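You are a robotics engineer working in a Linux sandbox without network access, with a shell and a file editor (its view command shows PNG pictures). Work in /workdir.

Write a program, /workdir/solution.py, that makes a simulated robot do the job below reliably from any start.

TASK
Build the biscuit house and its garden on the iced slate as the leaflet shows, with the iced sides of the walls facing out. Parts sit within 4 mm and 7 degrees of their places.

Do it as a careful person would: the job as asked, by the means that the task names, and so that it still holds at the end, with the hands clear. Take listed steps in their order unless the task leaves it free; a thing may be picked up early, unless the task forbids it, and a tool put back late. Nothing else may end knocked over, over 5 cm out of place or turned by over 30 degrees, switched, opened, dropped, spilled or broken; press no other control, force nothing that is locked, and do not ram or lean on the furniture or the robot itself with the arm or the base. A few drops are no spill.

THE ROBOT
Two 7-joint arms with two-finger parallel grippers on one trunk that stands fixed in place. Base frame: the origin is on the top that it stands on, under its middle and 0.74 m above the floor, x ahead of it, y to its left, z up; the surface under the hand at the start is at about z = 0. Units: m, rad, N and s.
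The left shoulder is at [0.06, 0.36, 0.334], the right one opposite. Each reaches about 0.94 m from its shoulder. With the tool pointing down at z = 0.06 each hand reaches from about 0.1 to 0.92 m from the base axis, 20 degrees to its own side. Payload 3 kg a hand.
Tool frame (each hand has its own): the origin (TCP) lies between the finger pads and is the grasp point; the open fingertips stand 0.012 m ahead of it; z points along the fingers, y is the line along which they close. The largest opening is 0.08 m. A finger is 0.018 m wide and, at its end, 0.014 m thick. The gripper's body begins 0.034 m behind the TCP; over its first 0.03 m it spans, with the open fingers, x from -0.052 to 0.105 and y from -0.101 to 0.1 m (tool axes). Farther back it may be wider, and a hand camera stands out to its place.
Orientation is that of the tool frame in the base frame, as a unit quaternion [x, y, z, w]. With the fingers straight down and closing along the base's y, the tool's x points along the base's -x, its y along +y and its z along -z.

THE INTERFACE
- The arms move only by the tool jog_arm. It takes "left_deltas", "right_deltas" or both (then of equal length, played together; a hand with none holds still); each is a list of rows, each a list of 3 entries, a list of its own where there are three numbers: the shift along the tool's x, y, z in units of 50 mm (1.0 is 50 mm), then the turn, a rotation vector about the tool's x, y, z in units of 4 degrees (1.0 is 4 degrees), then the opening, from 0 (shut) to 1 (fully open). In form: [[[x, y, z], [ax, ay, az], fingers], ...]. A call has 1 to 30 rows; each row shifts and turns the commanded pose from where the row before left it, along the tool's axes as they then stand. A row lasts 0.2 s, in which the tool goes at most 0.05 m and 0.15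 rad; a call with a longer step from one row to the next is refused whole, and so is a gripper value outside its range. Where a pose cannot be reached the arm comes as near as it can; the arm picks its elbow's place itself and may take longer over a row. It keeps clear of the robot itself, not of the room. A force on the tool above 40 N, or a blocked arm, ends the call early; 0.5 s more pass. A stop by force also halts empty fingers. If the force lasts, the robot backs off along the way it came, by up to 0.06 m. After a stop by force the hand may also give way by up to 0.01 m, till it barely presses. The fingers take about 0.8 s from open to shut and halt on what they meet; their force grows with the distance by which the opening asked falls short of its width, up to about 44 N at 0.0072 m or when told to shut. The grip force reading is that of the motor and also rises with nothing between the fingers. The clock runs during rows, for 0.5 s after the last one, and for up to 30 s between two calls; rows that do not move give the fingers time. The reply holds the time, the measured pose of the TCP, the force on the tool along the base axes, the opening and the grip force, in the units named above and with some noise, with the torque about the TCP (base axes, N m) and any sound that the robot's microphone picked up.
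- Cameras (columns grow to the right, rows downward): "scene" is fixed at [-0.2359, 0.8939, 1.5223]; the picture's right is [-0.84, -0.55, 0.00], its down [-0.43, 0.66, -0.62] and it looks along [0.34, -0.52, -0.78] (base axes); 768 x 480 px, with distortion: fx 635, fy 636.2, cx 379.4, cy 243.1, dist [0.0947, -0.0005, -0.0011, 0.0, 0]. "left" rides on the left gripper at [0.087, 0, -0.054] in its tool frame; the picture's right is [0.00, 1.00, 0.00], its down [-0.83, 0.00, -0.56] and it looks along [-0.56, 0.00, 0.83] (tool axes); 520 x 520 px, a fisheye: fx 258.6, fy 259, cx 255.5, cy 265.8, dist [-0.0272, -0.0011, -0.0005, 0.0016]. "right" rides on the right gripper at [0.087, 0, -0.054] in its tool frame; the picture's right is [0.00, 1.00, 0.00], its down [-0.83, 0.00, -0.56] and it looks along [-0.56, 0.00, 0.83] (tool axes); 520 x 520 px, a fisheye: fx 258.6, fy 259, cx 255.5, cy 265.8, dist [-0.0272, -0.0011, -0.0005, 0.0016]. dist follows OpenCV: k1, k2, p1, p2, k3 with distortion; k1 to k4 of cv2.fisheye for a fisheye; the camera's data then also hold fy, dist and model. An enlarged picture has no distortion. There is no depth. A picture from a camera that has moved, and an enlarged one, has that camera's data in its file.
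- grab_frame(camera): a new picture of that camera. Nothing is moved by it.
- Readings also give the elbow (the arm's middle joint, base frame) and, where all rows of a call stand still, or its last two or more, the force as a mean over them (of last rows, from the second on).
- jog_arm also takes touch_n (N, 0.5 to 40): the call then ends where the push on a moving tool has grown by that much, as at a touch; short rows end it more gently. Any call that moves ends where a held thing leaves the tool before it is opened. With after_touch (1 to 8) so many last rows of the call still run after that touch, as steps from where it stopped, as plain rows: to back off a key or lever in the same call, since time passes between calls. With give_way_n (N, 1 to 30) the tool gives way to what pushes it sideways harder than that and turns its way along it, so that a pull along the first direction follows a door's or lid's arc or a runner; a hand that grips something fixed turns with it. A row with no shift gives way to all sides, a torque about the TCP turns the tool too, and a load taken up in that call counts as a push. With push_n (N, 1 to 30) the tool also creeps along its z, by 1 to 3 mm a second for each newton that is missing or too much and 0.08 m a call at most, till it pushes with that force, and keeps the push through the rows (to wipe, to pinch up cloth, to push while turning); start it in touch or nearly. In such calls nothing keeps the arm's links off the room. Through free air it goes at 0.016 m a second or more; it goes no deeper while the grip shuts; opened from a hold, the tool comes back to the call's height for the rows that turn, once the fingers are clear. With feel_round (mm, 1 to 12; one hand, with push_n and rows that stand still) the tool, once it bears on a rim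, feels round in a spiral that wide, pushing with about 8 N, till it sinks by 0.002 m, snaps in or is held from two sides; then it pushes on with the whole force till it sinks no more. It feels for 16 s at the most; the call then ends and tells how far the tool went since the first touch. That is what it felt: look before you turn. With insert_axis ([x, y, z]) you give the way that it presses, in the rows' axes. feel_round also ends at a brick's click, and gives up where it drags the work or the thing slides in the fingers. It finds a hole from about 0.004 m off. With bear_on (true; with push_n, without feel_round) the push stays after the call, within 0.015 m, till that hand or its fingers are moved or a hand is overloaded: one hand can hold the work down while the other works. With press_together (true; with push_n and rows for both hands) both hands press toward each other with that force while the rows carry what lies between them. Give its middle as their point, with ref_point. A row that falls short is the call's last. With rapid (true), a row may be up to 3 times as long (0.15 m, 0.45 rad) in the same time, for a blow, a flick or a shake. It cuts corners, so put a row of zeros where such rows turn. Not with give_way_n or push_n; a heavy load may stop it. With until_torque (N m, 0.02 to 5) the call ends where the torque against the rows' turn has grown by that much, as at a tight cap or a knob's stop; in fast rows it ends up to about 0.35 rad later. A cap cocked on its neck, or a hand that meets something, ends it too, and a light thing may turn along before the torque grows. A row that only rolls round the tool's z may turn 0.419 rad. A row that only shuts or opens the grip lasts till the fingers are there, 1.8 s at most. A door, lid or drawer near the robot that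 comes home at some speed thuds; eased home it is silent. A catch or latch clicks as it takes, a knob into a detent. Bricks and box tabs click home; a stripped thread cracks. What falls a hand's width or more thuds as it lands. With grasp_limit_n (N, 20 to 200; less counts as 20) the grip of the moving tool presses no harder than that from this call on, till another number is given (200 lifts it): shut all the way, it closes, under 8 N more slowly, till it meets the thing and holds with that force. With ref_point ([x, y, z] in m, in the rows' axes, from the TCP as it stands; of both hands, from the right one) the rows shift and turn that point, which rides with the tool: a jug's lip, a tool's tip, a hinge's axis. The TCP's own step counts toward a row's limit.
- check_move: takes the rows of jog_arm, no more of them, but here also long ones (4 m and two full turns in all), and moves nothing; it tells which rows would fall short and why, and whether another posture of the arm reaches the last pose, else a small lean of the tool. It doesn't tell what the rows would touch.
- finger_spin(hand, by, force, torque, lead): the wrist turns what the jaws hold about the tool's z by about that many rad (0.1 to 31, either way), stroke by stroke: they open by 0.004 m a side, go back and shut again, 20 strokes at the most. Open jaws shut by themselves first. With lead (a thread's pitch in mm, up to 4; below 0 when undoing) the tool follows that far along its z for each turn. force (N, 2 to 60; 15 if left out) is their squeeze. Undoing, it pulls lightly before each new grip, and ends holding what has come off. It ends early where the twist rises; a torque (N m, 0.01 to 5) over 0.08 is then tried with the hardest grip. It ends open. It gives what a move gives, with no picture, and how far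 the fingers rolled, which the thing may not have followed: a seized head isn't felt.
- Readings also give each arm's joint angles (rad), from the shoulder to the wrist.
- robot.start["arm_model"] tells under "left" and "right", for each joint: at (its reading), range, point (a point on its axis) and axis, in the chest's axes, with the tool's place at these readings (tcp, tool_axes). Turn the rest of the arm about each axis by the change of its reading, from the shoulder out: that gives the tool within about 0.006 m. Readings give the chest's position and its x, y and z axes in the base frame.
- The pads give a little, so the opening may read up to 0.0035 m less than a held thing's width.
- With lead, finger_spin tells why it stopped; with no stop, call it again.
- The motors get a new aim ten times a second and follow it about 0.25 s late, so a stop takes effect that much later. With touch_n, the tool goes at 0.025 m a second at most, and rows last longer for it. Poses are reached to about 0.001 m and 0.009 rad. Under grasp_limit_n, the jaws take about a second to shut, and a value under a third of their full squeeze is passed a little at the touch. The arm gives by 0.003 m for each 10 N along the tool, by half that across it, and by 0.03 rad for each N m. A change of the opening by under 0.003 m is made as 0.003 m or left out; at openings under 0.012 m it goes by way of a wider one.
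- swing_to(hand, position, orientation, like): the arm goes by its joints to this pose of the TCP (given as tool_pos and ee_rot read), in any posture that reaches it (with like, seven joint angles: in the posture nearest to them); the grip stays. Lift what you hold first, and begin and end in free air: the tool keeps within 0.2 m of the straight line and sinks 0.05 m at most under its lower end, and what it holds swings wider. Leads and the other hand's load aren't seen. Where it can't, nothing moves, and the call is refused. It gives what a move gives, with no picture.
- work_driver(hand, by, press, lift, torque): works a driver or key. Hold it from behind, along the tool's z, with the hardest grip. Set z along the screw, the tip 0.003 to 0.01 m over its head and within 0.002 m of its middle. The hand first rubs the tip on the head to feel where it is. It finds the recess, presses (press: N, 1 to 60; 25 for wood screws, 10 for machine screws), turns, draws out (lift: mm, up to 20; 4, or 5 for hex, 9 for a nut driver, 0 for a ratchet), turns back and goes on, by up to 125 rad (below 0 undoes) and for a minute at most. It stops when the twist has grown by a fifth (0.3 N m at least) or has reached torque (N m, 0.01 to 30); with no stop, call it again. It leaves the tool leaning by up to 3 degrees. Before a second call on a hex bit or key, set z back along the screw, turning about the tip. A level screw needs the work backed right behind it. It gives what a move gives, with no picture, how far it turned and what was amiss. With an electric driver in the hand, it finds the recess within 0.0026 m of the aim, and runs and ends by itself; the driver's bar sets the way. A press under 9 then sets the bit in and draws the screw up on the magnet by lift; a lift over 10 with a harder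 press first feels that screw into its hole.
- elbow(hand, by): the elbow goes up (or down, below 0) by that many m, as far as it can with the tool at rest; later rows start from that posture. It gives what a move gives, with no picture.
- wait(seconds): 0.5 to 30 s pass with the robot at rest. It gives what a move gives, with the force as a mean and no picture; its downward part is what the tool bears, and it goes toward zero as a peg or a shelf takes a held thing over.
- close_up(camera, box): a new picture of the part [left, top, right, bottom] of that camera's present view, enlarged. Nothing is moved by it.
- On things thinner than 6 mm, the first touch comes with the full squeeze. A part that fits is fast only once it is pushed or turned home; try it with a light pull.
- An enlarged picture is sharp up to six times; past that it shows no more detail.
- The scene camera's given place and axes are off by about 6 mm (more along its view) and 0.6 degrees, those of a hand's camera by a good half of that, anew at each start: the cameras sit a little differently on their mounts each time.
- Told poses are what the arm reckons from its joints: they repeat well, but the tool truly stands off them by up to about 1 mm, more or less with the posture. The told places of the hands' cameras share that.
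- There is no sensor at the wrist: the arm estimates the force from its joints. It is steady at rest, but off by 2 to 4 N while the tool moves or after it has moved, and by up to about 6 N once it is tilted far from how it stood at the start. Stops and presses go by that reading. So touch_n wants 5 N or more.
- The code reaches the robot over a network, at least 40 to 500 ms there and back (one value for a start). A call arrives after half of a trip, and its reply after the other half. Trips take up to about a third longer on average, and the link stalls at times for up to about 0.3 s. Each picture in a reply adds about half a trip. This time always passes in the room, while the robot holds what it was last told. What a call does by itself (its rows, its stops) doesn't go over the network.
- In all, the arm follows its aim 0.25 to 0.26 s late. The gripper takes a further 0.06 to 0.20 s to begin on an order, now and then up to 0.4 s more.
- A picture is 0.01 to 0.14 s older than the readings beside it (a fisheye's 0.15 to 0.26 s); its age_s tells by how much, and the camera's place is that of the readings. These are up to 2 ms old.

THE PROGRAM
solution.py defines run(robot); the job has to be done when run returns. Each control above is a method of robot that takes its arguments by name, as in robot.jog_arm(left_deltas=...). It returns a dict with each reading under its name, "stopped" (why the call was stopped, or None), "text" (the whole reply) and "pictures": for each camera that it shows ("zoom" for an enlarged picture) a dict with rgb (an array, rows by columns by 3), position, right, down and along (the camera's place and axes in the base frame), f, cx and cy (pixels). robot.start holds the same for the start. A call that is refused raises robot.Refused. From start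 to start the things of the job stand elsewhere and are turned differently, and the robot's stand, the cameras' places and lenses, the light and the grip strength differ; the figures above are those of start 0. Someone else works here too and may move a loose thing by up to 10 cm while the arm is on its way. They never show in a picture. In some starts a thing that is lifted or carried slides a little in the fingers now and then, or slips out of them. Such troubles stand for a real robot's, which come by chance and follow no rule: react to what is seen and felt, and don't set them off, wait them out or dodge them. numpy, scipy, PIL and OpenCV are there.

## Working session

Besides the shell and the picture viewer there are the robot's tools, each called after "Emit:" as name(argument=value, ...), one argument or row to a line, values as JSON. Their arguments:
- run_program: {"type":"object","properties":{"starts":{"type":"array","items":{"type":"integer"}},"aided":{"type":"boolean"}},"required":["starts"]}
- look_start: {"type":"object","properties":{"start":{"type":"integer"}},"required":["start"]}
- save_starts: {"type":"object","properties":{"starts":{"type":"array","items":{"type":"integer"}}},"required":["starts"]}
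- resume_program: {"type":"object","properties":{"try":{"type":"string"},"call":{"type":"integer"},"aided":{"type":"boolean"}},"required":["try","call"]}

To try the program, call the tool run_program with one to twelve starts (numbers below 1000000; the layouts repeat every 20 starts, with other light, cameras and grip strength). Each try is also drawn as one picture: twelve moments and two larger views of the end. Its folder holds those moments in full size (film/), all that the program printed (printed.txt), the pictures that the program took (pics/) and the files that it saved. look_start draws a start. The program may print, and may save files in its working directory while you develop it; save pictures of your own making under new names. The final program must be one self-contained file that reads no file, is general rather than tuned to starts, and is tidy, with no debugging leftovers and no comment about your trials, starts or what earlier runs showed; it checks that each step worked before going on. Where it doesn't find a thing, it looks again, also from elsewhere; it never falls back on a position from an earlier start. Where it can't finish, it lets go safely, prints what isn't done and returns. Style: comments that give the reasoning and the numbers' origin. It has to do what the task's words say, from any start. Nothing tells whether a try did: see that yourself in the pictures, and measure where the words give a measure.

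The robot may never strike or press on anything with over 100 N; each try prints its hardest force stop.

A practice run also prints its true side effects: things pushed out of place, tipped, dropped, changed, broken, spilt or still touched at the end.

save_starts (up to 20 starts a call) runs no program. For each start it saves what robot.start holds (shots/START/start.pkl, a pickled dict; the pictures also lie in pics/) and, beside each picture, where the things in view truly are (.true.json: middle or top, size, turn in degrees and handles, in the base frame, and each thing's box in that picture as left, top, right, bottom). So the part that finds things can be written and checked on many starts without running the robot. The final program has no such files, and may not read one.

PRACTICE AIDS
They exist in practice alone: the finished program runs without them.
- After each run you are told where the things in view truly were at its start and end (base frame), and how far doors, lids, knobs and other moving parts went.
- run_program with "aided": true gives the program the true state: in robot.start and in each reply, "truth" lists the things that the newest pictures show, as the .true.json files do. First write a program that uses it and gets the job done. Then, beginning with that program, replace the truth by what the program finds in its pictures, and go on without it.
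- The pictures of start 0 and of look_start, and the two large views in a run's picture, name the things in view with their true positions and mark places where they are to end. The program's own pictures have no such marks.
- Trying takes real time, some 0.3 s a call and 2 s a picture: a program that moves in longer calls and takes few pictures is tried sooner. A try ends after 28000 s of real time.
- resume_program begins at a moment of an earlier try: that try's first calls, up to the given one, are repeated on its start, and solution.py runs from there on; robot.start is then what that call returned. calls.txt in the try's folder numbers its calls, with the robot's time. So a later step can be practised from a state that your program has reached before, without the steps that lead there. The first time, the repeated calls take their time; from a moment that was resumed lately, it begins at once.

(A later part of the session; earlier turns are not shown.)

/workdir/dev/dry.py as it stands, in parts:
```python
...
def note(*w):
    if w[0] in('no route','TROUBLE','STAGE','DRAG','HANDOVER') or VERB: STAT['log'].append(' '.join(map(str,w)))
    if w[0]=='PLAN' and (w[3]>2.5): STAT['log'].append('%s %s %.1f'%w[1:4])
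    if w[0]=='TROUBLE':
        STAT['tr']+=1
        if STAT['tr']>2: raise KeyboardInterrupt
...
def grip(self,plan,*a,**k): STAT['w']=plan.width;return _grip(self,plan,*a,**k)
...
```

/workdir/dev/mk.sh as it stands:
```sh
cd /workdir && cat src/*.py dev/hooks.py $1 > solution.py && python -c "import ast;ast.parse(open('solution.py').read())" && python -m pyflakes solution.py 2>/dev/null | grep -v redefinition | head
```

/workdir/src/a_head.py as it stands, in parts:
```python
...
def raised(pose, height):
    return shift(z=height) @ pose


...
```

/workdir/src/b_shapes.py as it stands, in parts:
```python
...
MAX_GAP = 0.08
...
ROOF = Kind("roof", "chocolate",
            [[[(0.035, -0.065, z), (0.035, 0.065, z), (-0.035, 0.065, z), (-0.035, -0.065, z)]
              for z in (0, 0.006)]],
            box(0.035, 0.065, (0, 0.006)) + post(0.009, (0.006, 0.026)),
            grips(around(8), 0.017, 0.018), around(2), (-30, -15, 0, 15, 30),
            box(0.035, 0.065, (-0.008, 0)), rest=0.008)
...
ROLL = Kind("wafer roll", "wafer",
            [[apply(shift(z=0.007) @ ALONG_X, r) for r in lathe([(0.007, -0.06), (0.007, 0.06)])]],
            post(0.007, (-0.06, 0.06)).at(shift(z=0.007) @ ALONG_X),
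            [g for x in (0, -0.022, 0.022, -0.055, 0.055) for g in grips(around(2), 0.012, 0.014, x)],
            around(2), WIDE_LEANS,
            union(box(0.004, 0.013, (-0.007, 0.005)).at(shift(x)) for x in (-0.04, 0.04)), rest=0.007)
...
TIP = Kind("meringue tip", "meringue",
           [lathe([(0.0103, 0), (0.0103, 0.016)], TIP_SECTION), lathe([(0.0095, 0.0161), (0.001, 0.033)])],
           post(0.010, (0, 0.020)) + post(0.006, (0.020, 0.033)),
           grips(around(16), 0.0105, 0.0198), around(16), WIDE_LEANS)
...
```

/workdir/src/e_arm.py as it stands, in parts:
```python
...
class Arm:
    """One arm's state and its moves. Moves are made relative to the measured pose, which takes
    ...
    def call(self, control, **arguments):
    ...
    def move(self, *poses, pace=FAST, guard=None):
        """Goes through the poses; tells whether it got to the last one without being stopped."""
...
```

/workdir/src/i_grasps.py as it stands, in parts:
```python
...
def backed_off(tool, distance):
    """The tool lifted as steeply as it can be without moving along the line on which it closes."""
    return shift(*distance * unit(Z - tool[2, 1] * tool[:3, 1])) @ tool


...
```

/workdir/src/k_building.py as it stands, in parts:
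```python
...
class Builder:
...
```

Emit:
run_program(
  starts=[48,49,51,52,54,55,58,59,60,65],
)

```text
start 48: the program ran to its end; ended at 1091 s after 594 calls; force stops 0; side effects: none; picture: runs/021_start48/film.png
truly, at the start (base frame, m): iced slate middle [0.359, 0.054, 0.014], turned -100.0 degrees; door gable middle [0.395, 0.402, 0.054], turned -90.0 degrees; biscuit wall middle [0.395, 0.273, 0.036], turned -90.0 degrees; biscuit roof middle [0.42, -0.165, 0.031], turned -90.0 degrees; biscuit fence middle [0.325, 0.438, 0.026], turned -90.0 degrees; round window gable middle [0.46, 0.402, 0.054], turned -90.0 degrees; biscuit wall middle [0.46, 0.273, 0.036], turned -90.0 degrees; biscuit roof middle [0.42, -0.26, 0.031], turned -90.0 degrees; biscuit fence middle [0.325, 0.358, 0.026], turned -90.0 degrees; wafer roll middle [0.259, 0.395, 0.024], turned 0.0 degrees; sugar snowman middle [0.319, 0.26, 0.034], turned -177.0 degrees; chocolate stick middle [0.46, -0.345, 0.046], turned -90.0 degrees; large star biscuit middle [0.304, -0.154, 0.016], turned 167.0 degrees; medium star biscuit middle [0.212, -0.448, 0.006], turned -43.0 degrees; small star biscuit middle [0.28, -0.232, 0.016], turned -90.0 degrees; tiny star biscuit middle [0.269, -0.347, 0.016], turned -123.0 degrees
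truly, at the end (base frame, m): iced slate middle [0.359, 0.054, 0.014], turned -100.0 degrees; door gable middle [0.343, 0.099, 0.06], turned -100.0 degrees; biscuit wall middle [0.401, 0.137, 0.042], turned 170.0 degrees; biscuit roof middle [0.398, 0.13, 0.094], turned 80.0 degrees; biscuit fence middle [0.325, 0.438, 0.026], turned -90.0 degrees; round window gable middle [0.441, 0.082, 0.06], turned 80.0 degrees; biscuit wall middle [0.383, 0.045, 0.042], turned -10.0 degrees; biscuit roof middle [0.386, 0.052, 0.094], turned -100.0 degrees; biscuit fence middle [0.325, 0.358, 0.026], turned -90.0 degrees; wafer roll middle [0.39, 0.091, 0.112], turned -100.0 degrees; sugar snowman middle [0.319, 0.26, 0.034], turned -177.0 degrees; chocolate stick middle [0.373, -0.036, 0.052], turned -107.0 degrees; large star biscuit middle [0.373, -0.039, 0.034], turned 81.0 degrees; medium star biscuit middle [0.212, -0.448, 0.006], turned -43.0 degrees; small star biscuit middle [0.28, -0.232, 0.016], turned -90.0 degrees; tiny star biscuit middle [0.269, -0.347, 0.016], turned -123.0 degrees
Looking again: no grasp suits the medium star.
Looking again: no grasp suits the medium star.
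Looking again: no grasp suits the medium star.
Looking again: no grasp suits the medium star.
Looking again: no grasp suits the medium star.
dev cap

start 49: the program ran to its end; ended at 1140 s after 682 calls; force stops 0; side effects: house ridge broken; picture: runs/021_start49/film.png
truly, at the start (base frame, m): iced slate middle [0.307, 0.062, 0.014], turned 175.0 degrees; door gable middle [0.395, 0.402, 0.054], turned -90.0 degrees; biscuit wall middle [0.395, 0.273, 0.036], turned -90.0 degrees; biscuit roof middle [0.414, -0.147, 0.031], turned -89.0 degrees; biscuit fence middle [0.325, 0.438, 0.026], turned -90.0 degrees; round window gable middle [0.46, 0.402, 0.054], turned -90.0 degrees; biscuit wall middle [0.46, 0.273, 0.036], turned -90.0 degrees; biscuit roof middle [0.416, -0.242, 0.031], turned -89.0 degrees; biscuit fence middle [0.325, 0.358, 0.026], turned -90.0 degrees; wafer roll middle [0.259, 0.395, 0.024], turned 0.0 degrees; sugar snowman middle [0.24, 0.276, 0.034], turned 37.0 degrees; chocolate stick middle [0.457, -0.326, 0.046], turned -89.0 degrees; large star biscuit middle [0.298, -0.151, 0.016], turned 34.0 degrees; medium star biscuit middle [0.276, -0.277, 0.016], turned -89.0 degrees; small star biscuit middle [0.275, -0.216, 0.016], turned -89.0 degrees; tiny star biscuit middle [0.265, -0.44, 0.006], turned 122.0 degrees
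truly, at the end (base frame, m): iced slate middle [0.307, 0.062, 0.014], turned 175.0 degrees; door gable middle [0.35, 0.082, 0.06], turned 175.0 degrees; biscuit roof middle [0.385, 0.029, 0.094], turned -5.0 degrees; biscuit fence middle [0.325, 0.438, 0.026], turned -90.0 degrees; round window gable middle [0.342, -0.018, 0.06], turned -5.0 degrees; biscuit wall middle [0.3, 0.036, 0.042], turned -95.0 degrees; biscuit roof middle [0.307, 0.036, 0.094], turned 175.0 degrees; biscuit fence middle [0.325, 0.358, 0.026], turned -90.0 degrees; wafer roll middle [0.259, 0.395, 0.024], turned 1.0 degrees; sugar snowman middle [0.24, 0.276, 0.034], turned 37.0 degrees; chocolate stick middle [0.457, -0.326, 0.046], turned -89.0 degrees; large star biscuit middle [0.298, -0.151, 0.016], turned 34.0 degrees; medium star biscuit middle [0.276, -0.277, 0.016], turned -89.0 degrees; small star biscuit middle [0.275, -0.216, 0.016], turned -89.0 degrees; tiny star biscuit middle [0.265, -0.44, 0.006], turned 122.0 degrees; meringue tip middle [0.293, -0.327, 0.027], turned -158.0 degrees
Looking again: the fingers did not get hold of the wafer roll.
Looking again: the fingers did not get hold of the wafer roll.
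Looking again: the fingers did not get hold of the wafer roll.
Looking again: the fingers did not get hold of the wafer roll.
Looking again: the fingers did not get hold of the wafer roll.
dev cap

start 51: the program ran to its end; ended at 1317 s after 710 calls; force stops 0; side effects: house ridge broken; picture: runs/021_start51/film.png
truly, at the start (base frame, m): iced slate middle [0.282, -0.049, 0.014], turned 145.0 degrees; door gable middle [0.395, 0.302, 0.054], turned -90.0 degrees; biscuit wall middle [0.395, 0.173, 0.036], turned -90.0 degrees; biscuit roof middle [0.42, -0.265, 0.031], turned -90.0 degrees; biscuit fence middle [0.325, 0.338, 0.026], turned -90.0 degrees; round window gable middle [0.46, 0.302, 0.054], turned -90.0 degrees; biscuit wall middle [0.46, 0.173, 0.036], turned -90.0 degrees; biscuit roof middle [0.42, -0.36, 0.031], turned -90.0 degrees; biscuit fence middle [0.325, 0.258, 0.026], turned -90.0 degrees; wafer roll middle [0.259, 0.295, 0.024], turned 0.0 degrees; sugar snowman middle [0.196, 0.194, 0.024], turned -134.0 degrees; chocolate stick middle [0.46, -0.445, 0.046], turned -90.0 degrees; large star biscuit middle [0.252, -0.259, 0.016], turned -5.0 degrees; medium star biscuit middle [0.266, -0.463, 0.016], turned -103.0 degrees; small star biscuit middle [0.28, -0.332, 0.016], turned -90.0 degrees; tiny star biscuit middle [0.272, -0.532, 0.006], turned -6.0 degrees
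truly, at the end (base frame, m): iced slate middle [0.282, -0.049, 0.014], turned 145.0 degrees; door gable middle [0.33, -0.053, 0.06], turned 145.0 degrees; biscuit wall middle [0.34, -0.121, 0.042], turned 55.0 degrees; biscuit roof middle [0.334, -0.117, 0.094], turned -35.0 degrees; biscuit fence middle [0.325, 0.338, 0.026], turned -90.0 degrees; round window gable middle [0.273, -0.136, 0.06], turned -34.0 degrees; biscuit wall middle [0.263, -0.068, 0.042], turned -125.0 degrees; biscuit roof middle [0.269, -0.072, 0.094], turned -35.0 degrees; biscuit fence middle [0.324, 0.258, 0.026], turned -90.0 degrees; wafer roll middle [0.257, 0.295, 0.024], turned 0.0 degrees; sugar snowman middle [0.196, 0.194, 0.024], turned -134.0 degrees; chocolate stick middle [0.46, -0.445, 0.046], turned -90.0 degrees; large star biscuit middle [0.252, -0.259, 0.016], turned -5.0 degrees; medium star biscuit middle [0.266, -0.463, 0.016], turned -103.0 degrees; small star biscuit middle [0.28, -0.332, 0.016], turned -90.0 degrees; tiny star biscuit middle [0.272, -0.532, 0.006], turned -6.0 degrees
Looking again: the fingers did not get hold of the wafer roll.
Looking again: the fingers did not get hold of the wafer roll.
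Looking again: the fingers did not get hold of the wafer roll.
Looking again: the wafer roll is no longer where it was seen.
Looking again: the fingers did not get hold of the wafer roll.
dev cap

start 52: the program ran to its end; ended at 1352 s after 807 calls; force stops 0; side effects: none; picture: runs/021_start52/film.png
truly, at the start (base frame, m): iced slate middle [0.266, -0.045, 0.014], turned 178.0 degrees; door gable middle [0.388, 0.282, 0.054], turned -89.0 degrees; biscuit wall middle [0.389, 0.153, 0.036], turned -89.0 degrees; biscuit roof middle [0.42, -0.265, 0.031], turned -90.0 degrees; biscuit fence middle [0.317, 0.317, 0.026], turned -89.0 degrees; round window gable middle [0.453, 0.283, 0.054], turned -89.0 degrees; biscuit wall middle [0.454, 0.154, 0.036], turned -89.0 degrees; biscuit roof middle [0.42, -0.36, 0.031], turned -90.0 degrees; biscuit fence middle [0.318, 0.237, 0.026], turned -89.0 degrees; wafer roll middle [0.251, 0.273, 0.024], turned 1.0 degrees; sugar snowman middle [0.293, 0.185, 0.034], turned 94.0 degrees; chocolate stick middle [0.46, -0.445, 0.046], turned -90.0 degrees; large star biscuit middle [0.273, -0.222, 0.016], turned -102.0 degrees; medium star biscuit middle [0.261, -0.524, 0.006], turned -179.0 degrees; small star biscuit middle [0.28, -0.332, 0.016], turned -90.0 degrees; tiny star biscuit middle [0.28, -0.45, 0.016], turned -90.0 degrees
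truly, at the end (base frame, m): iced slate middle [0.266, -0.045, 0.014], turned 178.0 degrees; door gable middle [0.309, -0.022, 0.06], turned 178.0 degrees; biscuit roof middle [0.347, -0.074, 0.094], turned -2.0 degrees; biscuit fence middle [0.316, 0.317, 0.026], turned -89.0 degrees; round window gable middle [0.306, -0.123, 0.06], turned -2.0 degrees; biscuit roof middle [0.268, -0.071, 0.094], turned 178.0 degrees; biscuit fence middle [0.317, 0.237, 0.026], turned -89.0 degrees; wafer roll middle [0.308, -0.072, 0.112], turned 178.0 degrees; sugar snowman middle [0.292, 0.185, 0.034], turned 94.0 degrees; large star biscuit middle [0.176, -0.073, 0.034], turned 178.0 degrees; medium star biscuit middle [0.176, -0.072, 0.045], turned -123.0 degrees; small star biscuit middle [0.176, -0.072, 0.056], turned -1.0 degrees; tiny star biscuit middle [0.177, -0.072, 0.067], turned 2.0 degrees; meringue tip middle [0.418, -0.491, 0.017], turned 147.0 degrees; roof board middle [0.36, -0.35, 0.012], turned -90.0 degrees; wall board middle [0.352, 0.23, 0.011], turned -89.0 degrees
Looking again: no grasp suits the meringue tip.
Looking again: no grasp suits the meringue tip.
Looking again: no grasp suits the meringue tip.
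Looking again: no grasp suits the meringue tip.
Looking again: no grasp suits the meringue tip.
dev cap

start 54: the program ran to its end; ended at 1701 s after 882 calls; force stops 0; side effects: none; picture: runs/021_start54/film.png
truly, at the start (base frame, m): iced slate middle [0.329, 0.071, 0.014], turned -11.0 degrees; door gable middle [0.395, 0.402, 0.054], turned -90.0 degrees; biscuit wall middle [0.395, 0.273, 0.036], turned -90.0 degrees; biscuit roof middle [0.42, -0.165, 0.031], turned -90.0 degrees; biscuit fence middle [0.325, 0.438, 0.026], turned -90.0 degrees; round window gable middle [0.46, 0.402, 0.054], turned -90.0 degrees; biscuit wall middle [0.46, 0.273, 0.036], turned -90.0 degrees; biscuit roof middle [0.42, -0.26, 0.031], turned -90.0 degrees; biscuit fence middle [0.325, 0.358, 0.026], turned -90.0 degrees; wafer roll middle [0.259, 0.395, 0.024], turned 0.0 degrees; sugar snowman middle [0.362, 0.504, 0.024], turned 6.0 degrees; chocolate stick middle [0.46, -0.345, 0.046], turned -90.0 degrees; large star biscuit middle [0.297, -0.154, 0.016], turned 85.0 degrees; medium star biscuit middle [0.183, -0.427, 0.006], turned 145.0 degrees; small star biscuit middle [0.28, -0.232, 0.016], turned -90.0 degrees; tiny star biscuit middle [0.266, -0.323, 0.016], turned -25.0 degrees
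truly, at the end (base frame, m): iced slate middle [0.329, 0.071, 0.014], turned -11.0 degrees; door gable middle [0.284, 0.055, 0.06], turned -11.0 degrees; biscuit wall middle [0.247, 0.113, 0.042], turned -101.0 degrees; biscuit roof middle [0.255, 0.113, 0.094], turned 169.0 degrees; biscuit fence middle [0.324, 0.438, 0.026], turned -90.0 degrees; round window gable middle [0.303, 0.154, 0.06], turned 169.0 degrees; biscuit roof middle [0.332, 0.096, 0.094], turned -11.0 degrees; biscuit fence middle [0.324, 0.358, 0.026], turned -90.0 degrees; wafer roll middle [0.294, 0.105, 0.112], turned 169.0 degrees; sugar snowman middle [0.362, 0.504, 0.024], turned 6.0 degrees; chocolate stick middle [0.423, 0.082, 0.052], turned 60.0 degrees; large star biscuit middle [0.423, 0.082, 0.034], turned 108.0 degrees; medium star biscuit middle [0.183, -0.427, 0.006], turned 145.0 degrees; small star biscuit middle [0.28, -0.232, 0.016], turned -90.0 degrees; tiny star biscuit middle [0.266, -0.323, 0.016], turned -25.0 degrees; meringue tip middle [0.424, -0.365, 0.027], turned 11.0 degrees
Looking again: no grasp suits the medium star.
Looking again: no grasp suits the medium star.
Looking again: no grasp suits the medium star.
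Looking again: no grasp suits the medium star.
Looking again: no grasp suits the medium star.
dev cap

start 55: the program ran to its end; ended at 1246 s after 601 calls; force stops 0; side effects: none; picture: runs/021_start55/film.png
truly, at the start (base frame, m): iced slate middle [0.299, 0.005, 0.014], turned -14.0 degrees; door gable middle [0.395, 0.344, 0.054], turned -91.0 degrees; biscuit wall middle [0.393, 0.215, 0.036], turned -91.0 degrees; biscuit roof middle [0.42, -0.215, 0.031], turned -90.0 degrees; biscuit fence middle [0.326, 0.381, 0.026], turned -91.0 degrees; round window gable middle [0.46, 0.343, 0.054], turned -91.0 degrees; biscuit wall middle [0.458, 0.214, 0.036], turned -91.0 degrees; biscuit roof middle [0.42, -0.31, 0.031], turned -90.0 degrees; biscuit fence middle [0.325, 0.301, 0.026], turned -91.0 degrees; wafer roll middle [0.259, 0.339, 0.024], turned -1.0 degrees; sugar snowman middle [0.177, 0.212, 0.024], turned 67.0 degrees; chocolate stick middle [0.46, -0.395, 0.046], turned -90.0 degrees; large star biscuit middle [0.269, -0.2, 0.016], turned -128.0 degrees; medium star biscuit middle [0.263, -0.319, 0.016], turned 72.0 degrees; small star biscuit middle [0.252, -0.487, 0.006], turned -135.0 degrees; tiny star biscuit middle [0.28, -0.4, 0.016], turned -90.0 degrees
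truly, at the end (base frame, m): iced slate middle [0.299, 0.005, 0.014], turned -14.0 degrees; door gable middle [0.252, -0.009, 0.06], turned -14.0 degrees; biscuit wall middle [0.31, 0.028, 0.042], turned 76.0 degrees; biscuit roof middle [0.302, 0.03, 0.094], turned -14.0 degrees; biscuit fence middle [0.326, 0.381, 0.026], turned -91.0 degrees; round window gable middle [0.276, 0.088, 0.06], turned 166.0 degrees; biscuit roof middle [0.226, 0.049, 0.094], turned 166.0 degrees; biscuit fence middle [0.324, 0.301, 0.026], turned -91.0 degrees; wafer roll middle [0.259, 0.337, 0.023], turned 179.0 degrees; sugar snowman middle [0.311, -0.26, 0.034], turned 129.0 degrees; chocolate stick middle [0.46, -0.395, 0.046], turned -90.0 degrees; large star biscuit middle [0.269, -0.2, 0.016], turned -128.0 degrees; medium star biscuit middle [0.263, -0.319, 0.016], turned 72.0 degrees; small star biscuit middle [0.252, -0.487, 0.006], turned -135.0 degrees; tiny star biscuit middle [0.28, -0.4, 0.016], turned -90.0 degrees; meringue tip middle [0.461, -0.427, 0.027], turned -60.0 degrees
Looking again: it slipped out of the fingers.
Looking again: it slipped out of the fingers.
Looking again: the fingers did not get hold of the wafer roll.
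Looking again: the fingers did not get hold of the wafer roll.
Looking again: it slipped out of the fingers.
dev cap

start 58: the program ran to its end; ended at 1209 s after 655 calls; force stops 0; side effects: none; picture: runs/021_start58/film.png
truly, at the start (base frame, m): iced slate middle [0.344, 0.052, 0.014], turned -100.0 degrees; door gable middle [0.395, 0.402, 0.054], turned -90.0 degrees; biscuit wall middle [0.395, 0.273, 0.036], turned -90.0 degrees; biscuit roof middle [0.42, -0.165, 0.031], turned -90.0 degrees; biscuit fence middle [0.325, 0.438, 0.026], turned -90.0 degrees; round window gable middle [0.46, 0.402, 0.054], turned -90.0 degrees; biscuit wall middle [0.46, 0.273, 0.036], turned -90.0 degrees; biscuit roof middle [0.42, -0.26, 0.031], turned -90.0 degrees; biscuit fence middle [0.325, 0.358, 0.026], turned -90.0 degrees; wafer roll middle [0.259, 0.395, 0.024], turned 0.0 degrees; sugar snowman middle [0.312, 0.25, 0.034], turned -124.0 degrees; chocolate stick middle [0.46, -0.345, 0.046], turned -90.0 degrees; large star biscuit middle [0.28, -0.16, 0.016], turned -90.0 degrees; medium star biscuit middle [0.268, -0.429, 0.006], turned 97.0 degrees; small star biscuit middle [0.28, -0.232, 0.016], turned -90.0 degrees; tiny star biscuit middle [0.261, -0.353, 0.016], turned 135.0 degrees
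truly, at the end (base frame, m): iced slate middle [0.344, 0.052, 0.014], turned -100.0 degrees; door gable middle [0.328, 0.097, 0.06], turned -101.0 degrees; biscuit roof middle [0.384, 0.127, 0.094], turned 80.0 degrees; biscuit fence middle [0.325, 0.438, 0.026], turned -90.0 degrees; round window gable middle [0.427, 0.079, 0.06], turned 79.0 degrees; biscuit wall middle [0.369, 0.043, 0.042], turned -10.0 degrees; biscuit roof middle [0.37, 0.05, 0.094], turned -100.0 degrees; biscuit fence middle [0.325, 0.358, 0.026], turned -90.0 degrees; wafer roll middle [0.377, 0.089, 0.112], turned -100.0 degrees; sugar snowman middle [0.312, 0.25, 0.034], turned -124.0 degrees; chocolate stick middle [0.356, -0.041, 0.052], turned 124.0 degrees; large star biscuit middle [0.357, -0.042, 0.034], turned -161.0 degrees; medium star biscuit middle [0.357, -0.042, 0.045], turned -41.0 degrees; small star biscuit middle [0.356, -0.041, 0.056], turned -155.0 degrees; tiny star biscuit middle [0.261, -0.353, 0.016], turned 135.0 degrees; meringue tip middle [0.312, -0.294, 0.027], turned -31.0 degrees
Not done: the tiny star is not in its place.
Not done: the meringue tip is not in its place.
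Not done: the fence is not in its place.
Not done: the fence is not in its place.
Not done: the snowman is not in its place.

start 59: the program ran to its end; ended at 1989 s after 956 calls; force stops 0; side effects: none; picture: runs/021_start59/film.png
truly, at the start (base frame, m): iced slate middle [0.336, 0.063, 0.014], turned 9.0 degrees; door gable middle [0.392, 0.386, 0.054], turned -91.0 degrees; biscuit wall middle [0.391, 0.257, 0.036], turned -91.0 degrees; biscuit roof middle [0.412, -0.153, 0.031], turned -93.0 degrees; biscuit fence middle [0.323, 0.423, 0.026], turned -91.0 degrees; round window gable middle [0.457, 0.385, 0.054], turned -91.0 degrees; biscuit wall middle [0.456, 0.256, 0.036], turned -91.0 degrees; biscuit roof middle [0.408, -0.248, 0.031], turned -93.0 degrees; biscuit fence middle [0.322, 0.343, 0.026], turned -91.0 degrees; wafer roll middle [0.256, 0.381, 0.024], turned -1.0 degrees; sugar snowman middle [0.316, 0.509, 0.024], turned 169.0 degrees; chocolate stick middle [0.444, -0.334, 0.046], turned -93.0 degrees; large star biscuit middle [0.454, -0.393, 0.011], turned -13.0 degrees; medium star biscuit middle [0.276, -0.427, 0.006], turned -47.0 degrees; small star biscuit middle [0.269, -0.213, 0.016], turned -93.0 degrees; tiny star biscuit middle [0.264, -0.331, 0.016], turned -93.0 degrees
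truly, at the end (base frame, m): iced slate middle [0.336, 0.063, 0.014], turned 9.0 degrees; door gable middle [0.299, 0.033, 0.06], turned 9.0 degrees; biscuit roof middle [0.252, 0.076, 0.094], turned 9.0 degrees; biscuit fence middle [0.352, -0.015, 0.032], turned -171.0 degrees; round window gable middle [0.284, 0.131, 0.06], turned -171.0 degrees; biscuit roof middle [0.33, 0.088, 0.094], turned 9.0 degrees; biscuit fence middle [0.26, -0.03, 0.032], turned -172.0 degrees; wafer roll middle [0.291, 0.083, 0.112], turned -171.0 degrees; sugar snowman middle [0.43, 0.014, 0.04], turned 58.0 degrees; large star biscuit middle [0.421, 0.105, 0.034], turned -111.0 degrees; medium star biscuit middle [0.421, 0.105, 0.045], turned -109.0 degrees; small star biscuit middle [0.421, 0.106, 0.056], turned -112.0 degrees; tiny star biscuit middle [0.42, 0.106, 0.067], turned -51.0 degrees; meringue tip middle [0.421, 0.105, 0.089], turned -169.0 degrees; open biscuit bag middle [0.294, -0.601, 0.121], turned -92.0 degrees; bag sealer power button middle [0.525, -0.605, 0.14], slid to -0.0 (shut 0.0, open 0.004)
truly, parts that move: bag sealer power button slides from 0 (shut) to 4 (open) mm: -0 at the start, -0 to -0 on the way, -0 at the end
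Looking again: the large star is no longer where it was seen.
Looking again: no grasp suits the meringue tip.
Looking again: no grasp suits the meringue tip.

start 60: the program ran to its end; ended at 1285 s after 716 calls; force stops 0; side effects: none; picture: runs/021_start60/film.png
truly, at the start (base frame, m): iced slate middle [0.339, -0.046, 0.014], turned -84.0 degrees; door gable middle [0.395, 0.302, 0.054], turned -90.0 degrees; biscuit wall middle [0.395, 0.173, 0.036], turned -90.0 degrees; biscuit roof middle [0.42, -0.265, 0.031], turned -90.0 degrees; biscuit fence middle [0.325, 0.338, 0.026], turned -90.0 degrees; round window gable middle [0.46, 0.302, 0.054], turned -90.0 degrees; biscuit wall middle [0.46, 0.173, 0.036], turned -90.0 degrees; biscuit roof middle [0.42, -0.36, 0.031], turned -90.0 degrees; biscuit fence middle [0.325, 0.258, 0.026], turned -90.0 degrees; wafer roll middle [0.259, 0.295, 0.024], turned 0.0 degrees; sugar snowman middle [0.264, 0.192, 0.034], turned 148.0 degrees; chocolate stick middle [0.46, -0.445, 0.046], turned -90.0 degrees; large star biscuit middle [0.28, -0.26, 0.016], turned -90.0 degrees; medium star biscuit middle [0.28, -0.393, 0.016], turned -90.0 degrees; small star biscuit middle [0.28, -0.332, 0.016], turned -90.0 degrees; tiny star biscuit middle [0.211, -0.532, 0.006], turned -131.0 degrees
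truly, at the end (base frame, m): iced slate middle [0.339, -0.046, 0.014], turned -84.0 degrees; door gable middle [0.31, -0.006, 0.06], turned -85.0 degrees; biscuit wall middle [0.355, 0.045, 0.042], turned -174.0 degrees; biscuit roof middle [0.357, 0.038, 0.094], turned 95.0 degrees; biscuit fence middle [0.325, 0.338, 0.026], turned -90.0 degrees; round window gable middle [0.41, 0.004, 0.06], turned 95.0 degrees; biscuit wall middle [0.364, -0.048, 0.042], turned 5.0 degrees; biscuit roof middle [0.365, -0.04, 0.094], turned -85.0 degrees; biscuit fence middle [0.325, 0.258, 0.026], turned -90.0 degrees; wafer roll middle [0.358, -0.001, 0.112], turned 95.0 degrees; sugar snowman middle [0.264, 0.192, 0.034], turned 148.0 degrees; chocolate stick middle [0.377, -0.132, 0.052], turned 12.0 degrees; large star biscuit middle [0.378, -0.132, 0.034], turned 156.0 degrees; medium star biscuit middle [0.378, -0.132, 0.045], turned -85.0 degrees; small star biscuit middle [0.377, -0.132, 0.056], turned -144.0 degrees; tiny star biscuit middle [0.303, -0.507, 0.006], turned -130.0 degrees
Looking again: it slipped out of the fingers.
Looking again: no grasp suits the tiny star.
Looking again: no grasp suits the tiny star.
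Looking again: no grasp suits the tiny star.
Looking again: no grasp suits the tiny star.
dev cap

start 65: the program ran to its end; ended at 1459 s after 789 calls; force stops 0; side effects: house tip broken; picture: runs/021_start65/film.png
truly, at the start (base frame, m): iced slate middle [0.339, -0.048, 0.014], turned 91.0 degrees; door gable middle [0.395, 0.302, 0.054], turned -90.0 degrees; biscuit wall middle [0.395, 0.173, 0.036], turned -90.0 degrees; biscuit roof middle [0.42, -0.265, 0.031], turned -90.0 degrees; biscuit fence middle [0.325, 0.338, 0.026], turned -90.0 degrees; round window gable middle [0.46, 0.302, 0.054], turned -90.0 degrees; biscuit wall middle [0.46, 0.173, 0.036], turned -90.0 degrees; biscuit roof middle [0.42, -0.36, 0.031], turned -90.0 degrees; biscuit fence middle [0.325, 0.258, 0.026], turned -90.0 degrees; wafer roll middle [0.259, 0.295, 0.024], turned 0.0 degrees; sugar snowman middle [0.243, 0.164, 0.034], turned 28.0 degrees; chocolate stick middle [0.46, -0.445, 0.046], turned -90.0 degrees; large star biscuit middle [0.266, -0.25, 0.016], turned -73.0 degrees; medium star biscuit middle [0.28, -0.393, 0.016], turned -90.0 degrees; small star biscuit middle [0.264, -0.323, 0.016], turned -147.0 degrees; tiny star biscuit middle [0.235, -0.529, 0.006], turned -132.0 degrees
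truly, at the end (base frame, m): iced slate middle [0.339, -0.048, 0.014], turned 91.0 degrees; door gable middle [0.364, -0.089, 0.06], turned 91.0 degrees; biscuit roof middle [0.314, -0.129, 0.094], turned 91.0 degrees; biscuit fence middle [0.325, 0.338, 0.026], turned -90.0 degrees; round window gable middle [0.264, -0.09, 0.06], turned -90.0 degrees; biscuit wall middle [0.314, -0.043, 0.042], turned -179.0 degrees; biscuit roof middle [0.314, -0.05, 0.094], turned -89.0 degrees; biscuit fence middle [0.325, 0.258, 0.026], turned -90.0 degrees; wafer roll middle [0.314, -0.09, 0.112], turned 91.0 degrees; sugar snowman middle [0.243, 0.164, 0.034], turned 28.0 degrees; chocolate stick middle [0.308, 0.042, 0.052], turned 23.0 degrees; large star biscuit middle [0.307, 0.042, 0.034], turned -30.0 degrees; medium star biscuit middle [0.308, 0.042, 0.045], turned -30.0 degrees; small star biscuit middle [0.309, 0.042, 0.056], turned -29.0 degrees; tiny star biscuit middle [0.308, 0.041, 0.067], turned 144.0 degrees; meringue tip middle [0.42, -0.465, 0.027], turned -61.0 degrees
Looking again: the medium star has shifted in the fingers.
Looking again: it slipped out of the fingers.
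Looking again: the fingers did not get hold of the meringue tip.
Looking again: the fingers did not get hold of the meringue tip.
Looking again: the fingers did not get hold of the meringue tip.
dev cap
```

```bash
cd /workdir; for s in 48 49 51 52 54 55 58 59 60 65; do echo "== $s $(tail -1 runs/021_start$s/log.txt)"; grep -h "pinch\|SLIP" runs/021_start$s/log.txt | sed 's/SLIP at \([a-z_]*\) \([a-z]*\) \(\[[^]]*\]\).*/SLIP \1 \3/; s/pinch//' | tr -s ' ' | tr '\n' '|' | cut -c1-600; echo; done
```

```text
== 48  595 END real 2738 cpu 224 MB 373
 316 0.0013 0.0118 4.3|

== 49  683 END real 2748 cpu 223 MB 340
 322 0.0013 0.0129 1.8| 324 0.002 0.008 17.5| 420 0.0013 0.0133 0.1| 422 0.002 0.0123 0.0| 424 0.0027 0.0112 0.2| 516 0.0013 0.0123 0.1| 518 0.002 0.0123 0.0| 520 0.0027 0.0115 0.0| 611 0.0013 0.0123 0.1| 613 0.002 0.0123 0.0| 615 0.0027 0.0115 0.1| 675 0.0013 0.0126 0.0| 677 0.002 0.0115 0.0| 679 0.0027 0.0115 0.0|

== 51  711 END real 3019 cpu 249 MB 336
 324 0.0013 0.013 0.9| 326 0.002 0.0074 18.3| 421 0.0013 0.0122 0.1| 423 0.002 0.0122 0.1| 425 0.0027 0.0115 0.1| 521 0.0013 0.0125 0.0| 523 0.002 0.0125 0.1| 525 0.0027 0.0115 0.3| 703 0.0013 0.0127 0.0| 705 0.002 0.0118 0.1| 707 0.0027 0.0118 0.1|

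== 52  808 END real 3363 cpu 278 MB 306
 334 0.0013 0.0118 4.8|

== 54  883 END real 3844 cpu 310 MB 387
 335 0.0013 0.0114 4.1|

== 55  602 END real 2883 cpu 228 MB 305
 102 SLIP jog_arm [395.2 341.0 199.1 -120.8 123.4 10.4]| 412 0.0013 0.0132 2.0| 414 0.002 0.009 14.2| 415 SLIP jog_arm [258.2 280.6 55.6 -98.4 -96.8 -45.8]| 472 0.0013 0.0123 0.0| 474 0.002 0.0123 0.0| 476 0.0027 0.0114 0.4| 533 0.0013 0.0126 0.2| 535 0.002 0.0126 0.1| 537 0.0027 0.0117 0.4| 595 0.0013 0.0129 0.0| 597 0.002 0.012 0.1| 599 0.0027 0.0114 1.0| 601 SLIP jog_arm [256.9 280.8 240.0 -99.3 -96.5 -46.4]|

== 58  655 END real 3064 cpu 322 MB 305
 315 0.0013 0.0129 1.7| 317 0.002 0.0126 2.9|

== 59  956 END real 4839 cpu 348 MB 385
 338 0.0013 0.013 1.8| 340 0.002 0.0111 7.2| 803 0.0013 0.0181 7.8|

== 60  717 END real 3168 cpu 272 MB 365
 260 SLIP jog_arm [420.0 -262.4 206.8 63.4 -153.2 7.9]| 363 0.0013 0.0117 4.4|

== 65  790 END real 3517 cpu 264 MB 306
 312 0.0013 0.0119 3.5| 604 0.0013 0.0146 21.0| 605 SLIP jog_arm [421.3 -465.6 45.5 53.8 -162.2 4.6]| 660 0.0013 0.0186 0.0| 662 0.002 0.0176 0.0| 664 0.0027 0.0176 0.1| 721 0.0013 0.0184 0.0| 723 0.002 0.0174 0.1| 725 0.0027 0.0174 0.0| 782 0.0013 0.0181 0.0| 784 0.002 0.0181 0.1| 786 0.0027 0.0172 0.1|
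```

```bash
cd /workdir; cat > dev/p5.py <<'EOF'

START=int(os.getcwd().split('start')[-1].split('_')[0])
class Done(Trouble):pass
def experiment(self,w,name,shorts,count):
    rng=np.random.default_rng(START);h=self.hand
    def go(o,n):
        self.opening=o
        return self.call('jog_arm',**{h+'_deltas':[[[0,0,0],[0,0,0],o/MAX_GAP]]*n},grasp_limit_n=200)
    for i in range(count):
        n=[1,1,4][i%3] if name=='rigid' else 1 if START%3 else 4
        d=rng.choice([0.0035,0.005,0.008]);s=rng.uniform(*shorts)
        a=go(w-s+d,1);b=go(w-s,n);c=self.call('wait',seconds=0.5)
        e=self.call('jog_arm',**{h+'_deltas':[[[0,0,-0.002*(-1)**i],[0,0,0],self.opening/MAX_GAP]]*2})
        g=lambda r:'%.1f %.1f'%(1000*r[h+'_finger_gap'],r[h+'_finger_force'])
        note('X',name,n,'%.1f'%(1000*a[h+'_finger_gap']),'%.2f'%(1000*(w-s)),g(b),g(c),g(e),'%.2f'%(b['clock']-a['clock']))
    go(w+0.01,1);self.move(backed_off(self.pose,0.06));raise Done()
_sf=Arm.set_fingers
def sf(self,opening):
    if opening==0: experiment(self,0.0180,'rigid',(-0.0003,0.0022),45)
    _sf(self,opening)
Arm.set_fingers=sf
Arm.pinch=lambda self,w:experiment(self,w,'roll' if w<0.016 else 'tip',(0.0003,0.002) if w<0.016 else (0.0,0.0013),30)
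def build(self):
    for kind in (ROOF,ROLL,TIP):
        try:
            part=next(p for p in self.scene.parts if p.kind is kind)
            plan=self.plan(part,[inv(self.scene.slate)@raised(part.pose,h) for h in (0.03,0.02,0.01)])
            while not self.grip(plan,part):pass
        except Done:pass
        except Exception as e:note('FAILED',repr(e))
Builder.build=build
Builder.finish=lambda self:None
EOF
sh dev/mk.sh dev/p5.py
```

```text
(no output)
```

Emit:
run_program(
  starts=[49,51,43,47],
)

```text
start 49: the program ran to its end; ended at 615 s after 503 calls; force stops 0; side effects: house roof broken; house ridge broken; house tip broken; picture: runs/022_start49/film.png
truly, at the start (base frame, m): iced slate middle [0.307, 0.062, 0.014], turned 175.0 degrees; door gable middle [0.395, 0.402, 0.054], turned -90.0 degrees; biscuit wall middle [0.395, 0.273, 0.036], turned -90.0 degrees; biscuit roof middle [0.414, -0.147, 0.031], turned -89.0 degrees; biscuit fence middle [0.325, 0.438, 0.026], turned -90.0 degrees; round window gable middle [0.46, 0.402, 0.054], turned -90.0 degrees; biscuit wall middle [0.46, 0.273, 0.036], turned -90.0 degrees; biscuit roof middle [0.416, -0.242, 0.031], turned -89.0 degrees; biscuit fence middle [0.325, 0.358, 0.026], turned -90.0 degrees; wafer roll middle [0.259, 0.395, 0.024], turned 0.0 degrees; sugar snowman middle [0.24, 0.276, 0.034], turned 37.0 degrees; chocolate stick middle [0.457, -0.326, 0.046], turned -89.0 degrees; large star biscuit middle [0.298, -0.151, 0.016], turned 34.0 degrees; medium star biscuit middle [0.276, -0.277, 0.016], turned -89.0 degrees; small star biscuit middle [0.275, -0.216, 0.016], turned -89.0 degrees; tiny star biscuit middle [0.265, -0.44, 0.006], turned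 122.0 degrees
truly, at the end (base frame, m): iced slate middle [0.307, 0.062, 0.014], turned 175.0 degrees; door gable middle [0.395, 0.402, 0.054], turned -90.0 degrees; biscuit wall middle [0.395, 0.273, 0.036], turned -90.0 degrees; biscuit roof middle [0.414, -0.147, 0.031], turned -89.0 degrees; biscuit fence middle [0.325, 0.438, 0.026], turned -90.0 degrees; round window gable middle [0.46, 0.402, 0.054], turned -90.0 degrees; biscuit wall middle [0.46, 0.273, 0.036], turned -90.0 degrees; biscuit roof middle [0.416, -0.242, 0.031], turned -89.0 degrees; biscuit fence middle [0.325, 0.358, 0.026], turned -90.0 degrees; wafer roll middle [0.259, 0.394, 0.024], turned 0.0 degrees; sugar snowman middle [0.24, 0.276, 0.034], turned 37.0 degrees; large star biscuit middle [0.298, -0.151, 0.016], turned 34.0 degrees; medium star biscuit middle [0.276, -0.277, 0.016], turned -89.0 degrees; small star biscuit middle [0.275, -0.216, 0.016], turned -89.0 degrees; tiny star biscuit middle [0.265, -0.44, 0.006], turned 122.0 degrees; meringue tip middle [0.294, -0.326, 0.027], turned -158.0 degrees

start 51: the program ran to its end; ended at 3013 s after 2131 calls; force stops 0; side effects: house ridge broken; picture: runs/022_start51/film.png
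truly, at the start (base frame, m): iced slate middle [0.282, -0.049, 0.014], turned 145.0 degrees; door gable middle [0.395, 0.302, 0.054], turned -90.0 degrees; biscuit wall middle [0.395, 0.173, 0.036], turned -90.0 degrees; biscuit roof middle [0.42, -0.265, 0.031], turned -90.0 degrees; biscuit fence middle [0.325, 0.338, 0.026], turned -90.0 degrees; round window gable middle [0.46, 0.302, 0.054], turned -90.0 degrees; biscuit wall middle [0.46, 0.173, 0.036], turned -90.0 degrees; biscuit roof middle [0.42, -0.36, 0.031], turned -90.0 degrees; biscuit fence middle [0.325, 0.258, 0.026], turned -90.0 degrees; wafer roll middle [0.259, 0.295, 0.024], turned 0.0 degrees; sugar snowman middle [0.196, 0.194, 0.024], turned -134.0 degrees; chocolate stick middle [0.46, -0.445, 0.046], turned -90.0 degrees; large star biscuit middle [0.252, -0.259, 0.016], turned -5.0 degrees; medium star biscuit middle [0.266, -0.463, 0.016], turned -103.0 degrees; small star biscuit middle [0.28, -0.332, 0.016], turned -90.0 degrees; tiny star biscuit middle [0.272, -0.532, 0.006], turned -6.0 degrees
truly, at the end (base frame, m): iced slate middle [0.282, -0.049, 0.014], turned 145.0 degrees; door gable middle [0.395, 0.302, 0.054], turned -90.0 degrees; biscuit wall middle [0.395, 0.173, 0.036], turned -90.0 degrees; biscuit roof middle [0.42, -0.265, 0.031], turned -90.0 degrees; biscuit fence middle [0.325, 0.338, 0.026], turned -90.0 degrees; round window gable middle [0.46, 0.302, 0.054], turned -90.0 degrees; biscuit wall middle [0.46, 0.173, 0.036], turned -90.0 degrees; biscuit roof middle [0.419, -0.36, 0.031], turned -90.0 degrees; biscuit fence middle [0.325, 0.258, 0.026], turned -90.0 degrees; wafer roll middle [0.259, 0.295, 0.024], turned 0.0 degrees; sugar snowman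 middle [0.196, 0.194, 0.024], turned -134.0 degrees; chocolate stick middle [0.46, -0.445, 0.046], turned -90.0 degrees; large star biscuit middle [0.252, -0.259, 0.016], turned -5.0 degrees; medium star biscuit middle [0.266, -0.463, 0.016], turned -103.0 degrees; small star biscuit middle [0.28, -0.332, 0.016], turned -90.0 degrees; tiny star biscuit middle [0.272, -0.532, 0.006], turned -6.0 degrees
dev cap

start 43: the program ran to its end; ended at 632 s after 513 calls; force stops 0; side effects: none; picture: runs/022_start43/film.png
truly, at the start (base frame, m): iced slate middle [0.344, 0.045, 0.014], turned -92.0 degrees; door gable middle [0.393, 0.395, 0.054], turned -92.0 degrees; biscuit wall middle [0.388, 0.266, 0.036], turned -92.0 degrees; biscuit roof middle [0.42, -0.165, 0.031], turned -90.0 degrees; biscuit fence middle [0.324, 0.434, 0.026], turned -92.0 degrees; round window gable middle [0.458, 0.393, 0.054], turned -92.0 degrees; biscuit wall middle [0.453, 0.264, 0.036], turned -92.0 degrees; biscuit roof middle [0.42, -0.26, 0.031], turned -90.0 degrees; biscuit fence middle [0.321, 0.354, 0.026], turned -92.0 degrees; wafer roll middle [0.256, 0.393, 0.024], turned -2.0 degrees; sugar snowman middle [0.351, 0.31, 0.034], turned -4.0 degrees; chocolate stick middle [0.46, -0.345, 0.046], turned -90.0 degrees; large star biscuit middle [0.281, -0.138, 0.016], turned -73.0 degrees; medium star biscuit middle [0.28, -0.293, 0.016], turned -90.0 degrees; small star biscuit middle [0.28, -0.232, 0.016], turned -90.0 degrees; tiny star biscuit middle [0.26, -0.351, 0.016], turned -147.0 degrees
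truly, at the end (base frame, m): iced slate middle [0.344, 0.045, 0.014], turned -92.0 degrees; door gable middle [0.393, 0.395, 0.054], turned -92.0 degrees; biscuit wall middle [0.388, 0.266, 0.036], turned -92.0 degrees; biscuit roof middle [0.42, -0.165, 0.031], turned -90.0 degrees; biscuit fence middle [0.324, 0.434, 0.026], turned -92.0 degrees; round window gable middle [0.458, 0.393, 0.054], turned -92.0 degrees; biscuit wall middle [0.453, 0.264, 0.036], turned -92.0 degrees; biscuit roof middle [0.42, -0.26, 0.031], turned -90.0 degrees; biscuit fence middle [0.321, 0.354, 0.026], turned -92.0 degrees; wafer roll middle [0.256, 0.393, 0.024], turned -2.0 degrees; sugar snowman middle [0.35, 0.31, 0.034], turned -4.0 degrees; chocolate stick middle [0.46, -0.345, 0.046], turned -90.0 degrees; large star biscuit middle [0.281, -0.138, 0.016], turned -73.0 degrees; medium star biscuit middle [0.28, -0.293, 0.016], turned -90.0 degrees; small star biscuit middle [0.28, -0.232, 0.016], turned -90.0 degrees; tiny star biscuit middle [0.26, -0.351, 0.016], turned -147.0 degrees

start 47: the program ran to its end; ended at 629 s after 510 calls; force stops 0; side effects: house roof broken; house ridge broken; picture: runs/022_start47/film.png
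truly, at the start (base frame, m): iced slate middle [0.318, 0.052, 0.014], turned -28.0 degrees; door gable middle [0.395, 0.402, 0.054], turned -90.0 degrees; biscuit wall middle [0.395, 0.273, 0.036], turned -90.0 degrees; biscuit roof middle [0.42, -0.165, 0.031], turned -90.0 degrees; biscuit fence middle [0.325, 0.438, 0.026], turned -90.0 degrees; round window gable middle [0.46, 0.402, 0.054], turned -90.0 degrees; biscuit wall middle [0.46, 0.273, 0.036], turned -90.0 degrees; biscuit roof middle [0.42, -0.26, 0.031], turned -90.0 degrees; biscuit fence middle [0.325, 0.358, 0.026], turned -90.0 degrees; wafer roll middle [0.259, 0.395, 0.024], turned 0.0 degrees; sugar snowman middle [0.261, 0.268, 0.034], turned 44.0 degrees; chocolate stick middle [0.46, -0.345, 0.046], turned -90.0 degrees; large star biscuit middle [0.28, -0.16, 0.016], turned -90.0 degrees; medium star biscuit middle [0.237, -0.427, 0.006], turned 137.0 degrees; small star biscuit middle [0.264, -0.229, 0.016], turned -63.0 degrees; tiny star biscuit middle [0.269, -0.342, 0.016], turned 16.0 degrees
truly, at the end (base frame, m): iced slate middle [0.318, 0.052, 0.014], turned -28.0 degrees; door gable middle [0.395, 0.402, 0.054], turned -90.0 degrees; biscuit wall middle [0.395, 0.273, 0.036], turned -90.0 degrees; biscuit roof middle [0.42, -0.165, 0.031], turned -90.0 degrees; biscuit fence middle [0.325, 0.438, 0.026], turned -90.0 degrees; round window gable middle [0.46, 0.402, 0.054], turned -90.0 degrees; biscuit wall middle [0.46, 0.273, 0.036], turned -90.0 degrees; biscuit roof middle [0.421, -0.26, 0.031], turned -90.0 degrees; biscuit fence middle [0.325, 0.358, 0.026], turned -90.0 degrees; wafer roll middle [0.258, 0.395, 0.024], turned 0.0 degrees; sugar snowman middle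 [0.261, 0.268, 0.034], turned 44.0 degrees; chocolate stick middle [0.46, -0.345, 0.046], turned -90.0 degrees; large star biscuit middle [0.28, -0.16, 0.016], turned -90.0 degrees; medium star biscuit middle [0.237, -0.427, 0.006], turned 137.0 degrees; small star biscuit middle [0.264, -0.229, 0.016], turned -63.0 degrees; tiny star biscuit middle [0.269, -0.342, 0.016], turned 16.0 degrees
```

```bash
cd /workdir; grep -h FAILED runs/022*/log.txt; for s in 49 51; do grep -h " X rigid" runs/022_start$s/log.txt | cut -d' ' -f4- | sed 's/^ *X //;s/rigid //' | sort -k3,3nr | awk '{printf "%s f%s a%s: %s/%s", $1,$2,$3,$4,$5; if (($6-$4)^2>0.04||($7-$5)^2>4) printf " w%s/%s",$6,$7; if (($8-$6)^2>0.04||($9-$7)^2>4) printf " m%s/%s",$8,$9; printf " t%s | ",$10}'; echo; echo; done
```

```text
1 f23.1 a18.27: 18.2/0.1 t1.00 | 1 f22.0 a18.25: 17.8/0.1 t1.30 | 4 f23.1 a18.22: 17.8/0.0 t1.60 | 1 f23.1 a18.20: 17.8/0.0 t1.00 | 1 f23.1 a18.17: 18.2/0.0 t1.00 | 1 f21.3 a18.14: 18.2/0.1 t1.40 | 1 f21.3 a18.11: 18.5/0.1 t1.30 | 4 f23.1 a18.08: 18.2/0.1 t1.60 | 1 f23.1 a18.05: 17.8/0.1 t0.80 | 4 f26.2 a17.98: 18.2/0.1 t1.60 | 4 f23.1 a17.95: 17.8/0.0 t1.60 | 4 f21.3 a17.93: 18.5/0.0 t1.40 | 4 f23.1 a17.79: 18.2/0.0 t1.80 | 1 f23.1 a17.70: 18.2/0.0 t1.00 | 1 f25.2 a17.69: 17.1/0.1 t1.00 | 1 f22.4 a17.58: 17.1/0.1 t1.00 | 1 f22.0 a17.32: 17.5/0.7 t1.00 | 1 f22.0 a17.24: 17.1/0.0 t1.00 | 4 f24.8 a17.03: 17.1/1.1 t1.60 | 4 f19.9 a17.00: 17.1/0.0 t1.40 | 1 f22.0 a16.98: 17.1/0.0 t1.00 | 1 f22.0 a16.95: 17.1/0.1 t1.00 | 4 f22.4 a16.88: 17.1/0.0 t1.60 | 1 f22.0 a16.85: 17.1/0.3 t5.60 | 1 f20.6 a16.82: 16.4/29.7 w17.1/2.2 t1.80 | 1 f25.2 a16.78: 17.1/0.0 t1.00 | 1 f25.2 a16.75: 17.1/0.1 t1.00 | 1 f19.9 a16.73: 15.7/24.2 t1.20 | 4 f21.3 a16.66: 17.1/2.5 t1.60 | 4 f21.0 a16.59: 16.4/0.0 t1.60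 | 1 f21.3 a16.52: 16.4/0.1 t1.00 | 4 f19.9 a16.50: 15.7/25.0 t1.40 | 1 f18.2 a16.39: 16.1/2.4 t1.30 | 4 f19.2 a16.38: 16.4/0.0 t1.40 | 4 f18.5 a16.22: 16.1/1.9 t1.40 | 1 f24.1 a16.19: 16.4/1.3 t1.00 | 1 f24.1 a16.17: 17.1/3.2 t1.00 | 4 f24.1 a16.12: 15.4/29.8 w15.0/29.6 t1.70 | 1 f21.3 a16.09: 16.4/0.3 t1.20 | 1 f20.3 a16.07: 17.1/6.4 t1.70 | 1 f21.3 a15.99: 16.4/0.1 t1.00 | 1 f21.3 a15.99: 16.4/1.3 t5.60 | 1 f21.0 a15.97: 16.4/11.5 w17.1/4.2 t1.00 | 1 f20.3 a15.81: 16.1/2.4 t1.00 | 1 f21.3 a15.81: 16.8/8.5 t1.30 | 

1 f21.4 a18.24: 18.5/0.1 t1.40 | 1 f21.4 a18.22: 18.5/0.1 t1.40 | 4 f23.0 a18.22: 18.0/0.0 t1.70 | 1 f23.3 a18.16: 18.2/0.1 t1.10 | 1 f23.0 a18.07: 18.0/0.1 t1.10 | 4 f21.4 a18.07: 18.5/0.0 t1.50 | 1 f25.7 a17.96: 17.5/0.2 t1.20 | 1 f22.3 a17.77: 17.3/0.2 t1.20 | 1 f21.1 a17.76: 18.2/0.0 t1.40 | 4 f23.3 a17.72: 18.2/0.0 t1.70 | 1 f25.4 a17.68: 17.3/0.6 t1.10 | 1 f25.9 a17.66: 18.0/0.6 t1.10 | 1 f23.0 a17.53: 18.0/0.0 t1.10 | 1 f22.1 a17.52: 17.3/0.4 t1.10 | 4 f21.4 a17.52: 17.3/0.1 t1.50 | 4 f25.4 a17.44: 17.3/0.1 t1.70 | 1 f20.4 a17.41: 17.3/0.1 t1.40 | 1 f25.2 a17.40: 17.3/0.5 t1.10 | 1 f25.2 a17.37: 17.3/0.8 t1.10 | 1 f21.1 a17.29: 17.3/0.9 t1.40 | 4 f25.4 a17.27: 17.3/0.2 t1.70 | 4 f20.6 a17.25: 17.5/0.0 t1.60 | 4 f25.2 a17.25: 17.3/0.9 t1.80 | 4 f25.7 a17.22: 17.5/0.0 t1.70 | 4 f25.2 a17.20: 17.3/0.2 t1.60 | 1 f21.4 a17.09: 17.3/0.4 t1.10 | 1 f21.6 a17.07: 16.6/0.0 t1.10 | 4 f20.4 a16.95: 17.3/0.1 t1.60 | 1 f22.1 a16.92: 15.8/31.4 w15.6/30.4 t1.30 | 1 f22.3 a16.91: 17.3/2.5 t1.10 | 1 f24.5 a16.85: 17.3/2.2 t1.10 | 1 f20.4 a16.53: 17.3/3.0 t1.40 | 1 f21.1 a16.47: 17.3/3.2 t1.20 | 1 f24.2 a16.46: 17.3/3.6 t1.10 | 4 f20.2 a16.43: 17.3/3.8 t1.50 | 4 f21.1 a16.33: 17.3/4.3 t1.70 | 1 f21.1 a16.32: 17.3/3.6 t1.10 | 1 f24.7 a16.29: 16.6/0.1 t1.20 | 4 f18.5 a16.25: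 17.0/5.4 t1.50 | 1 f20.2 a16.16: 17.0/4.4 t1.80 | 1 f21.4 a16.16: 16.6/0.9 t5.70 | 1 f24.0 a16.06: 17.0/3.8 t1.60 | 1 f20.4 a16.03: 17.0/6.6 t1.80 | 1 f19.4 a15.88: 16.3/3.3 t1.40 | 4 f23.5 a15.84: 17.0/5.6 t1.70 | 
```

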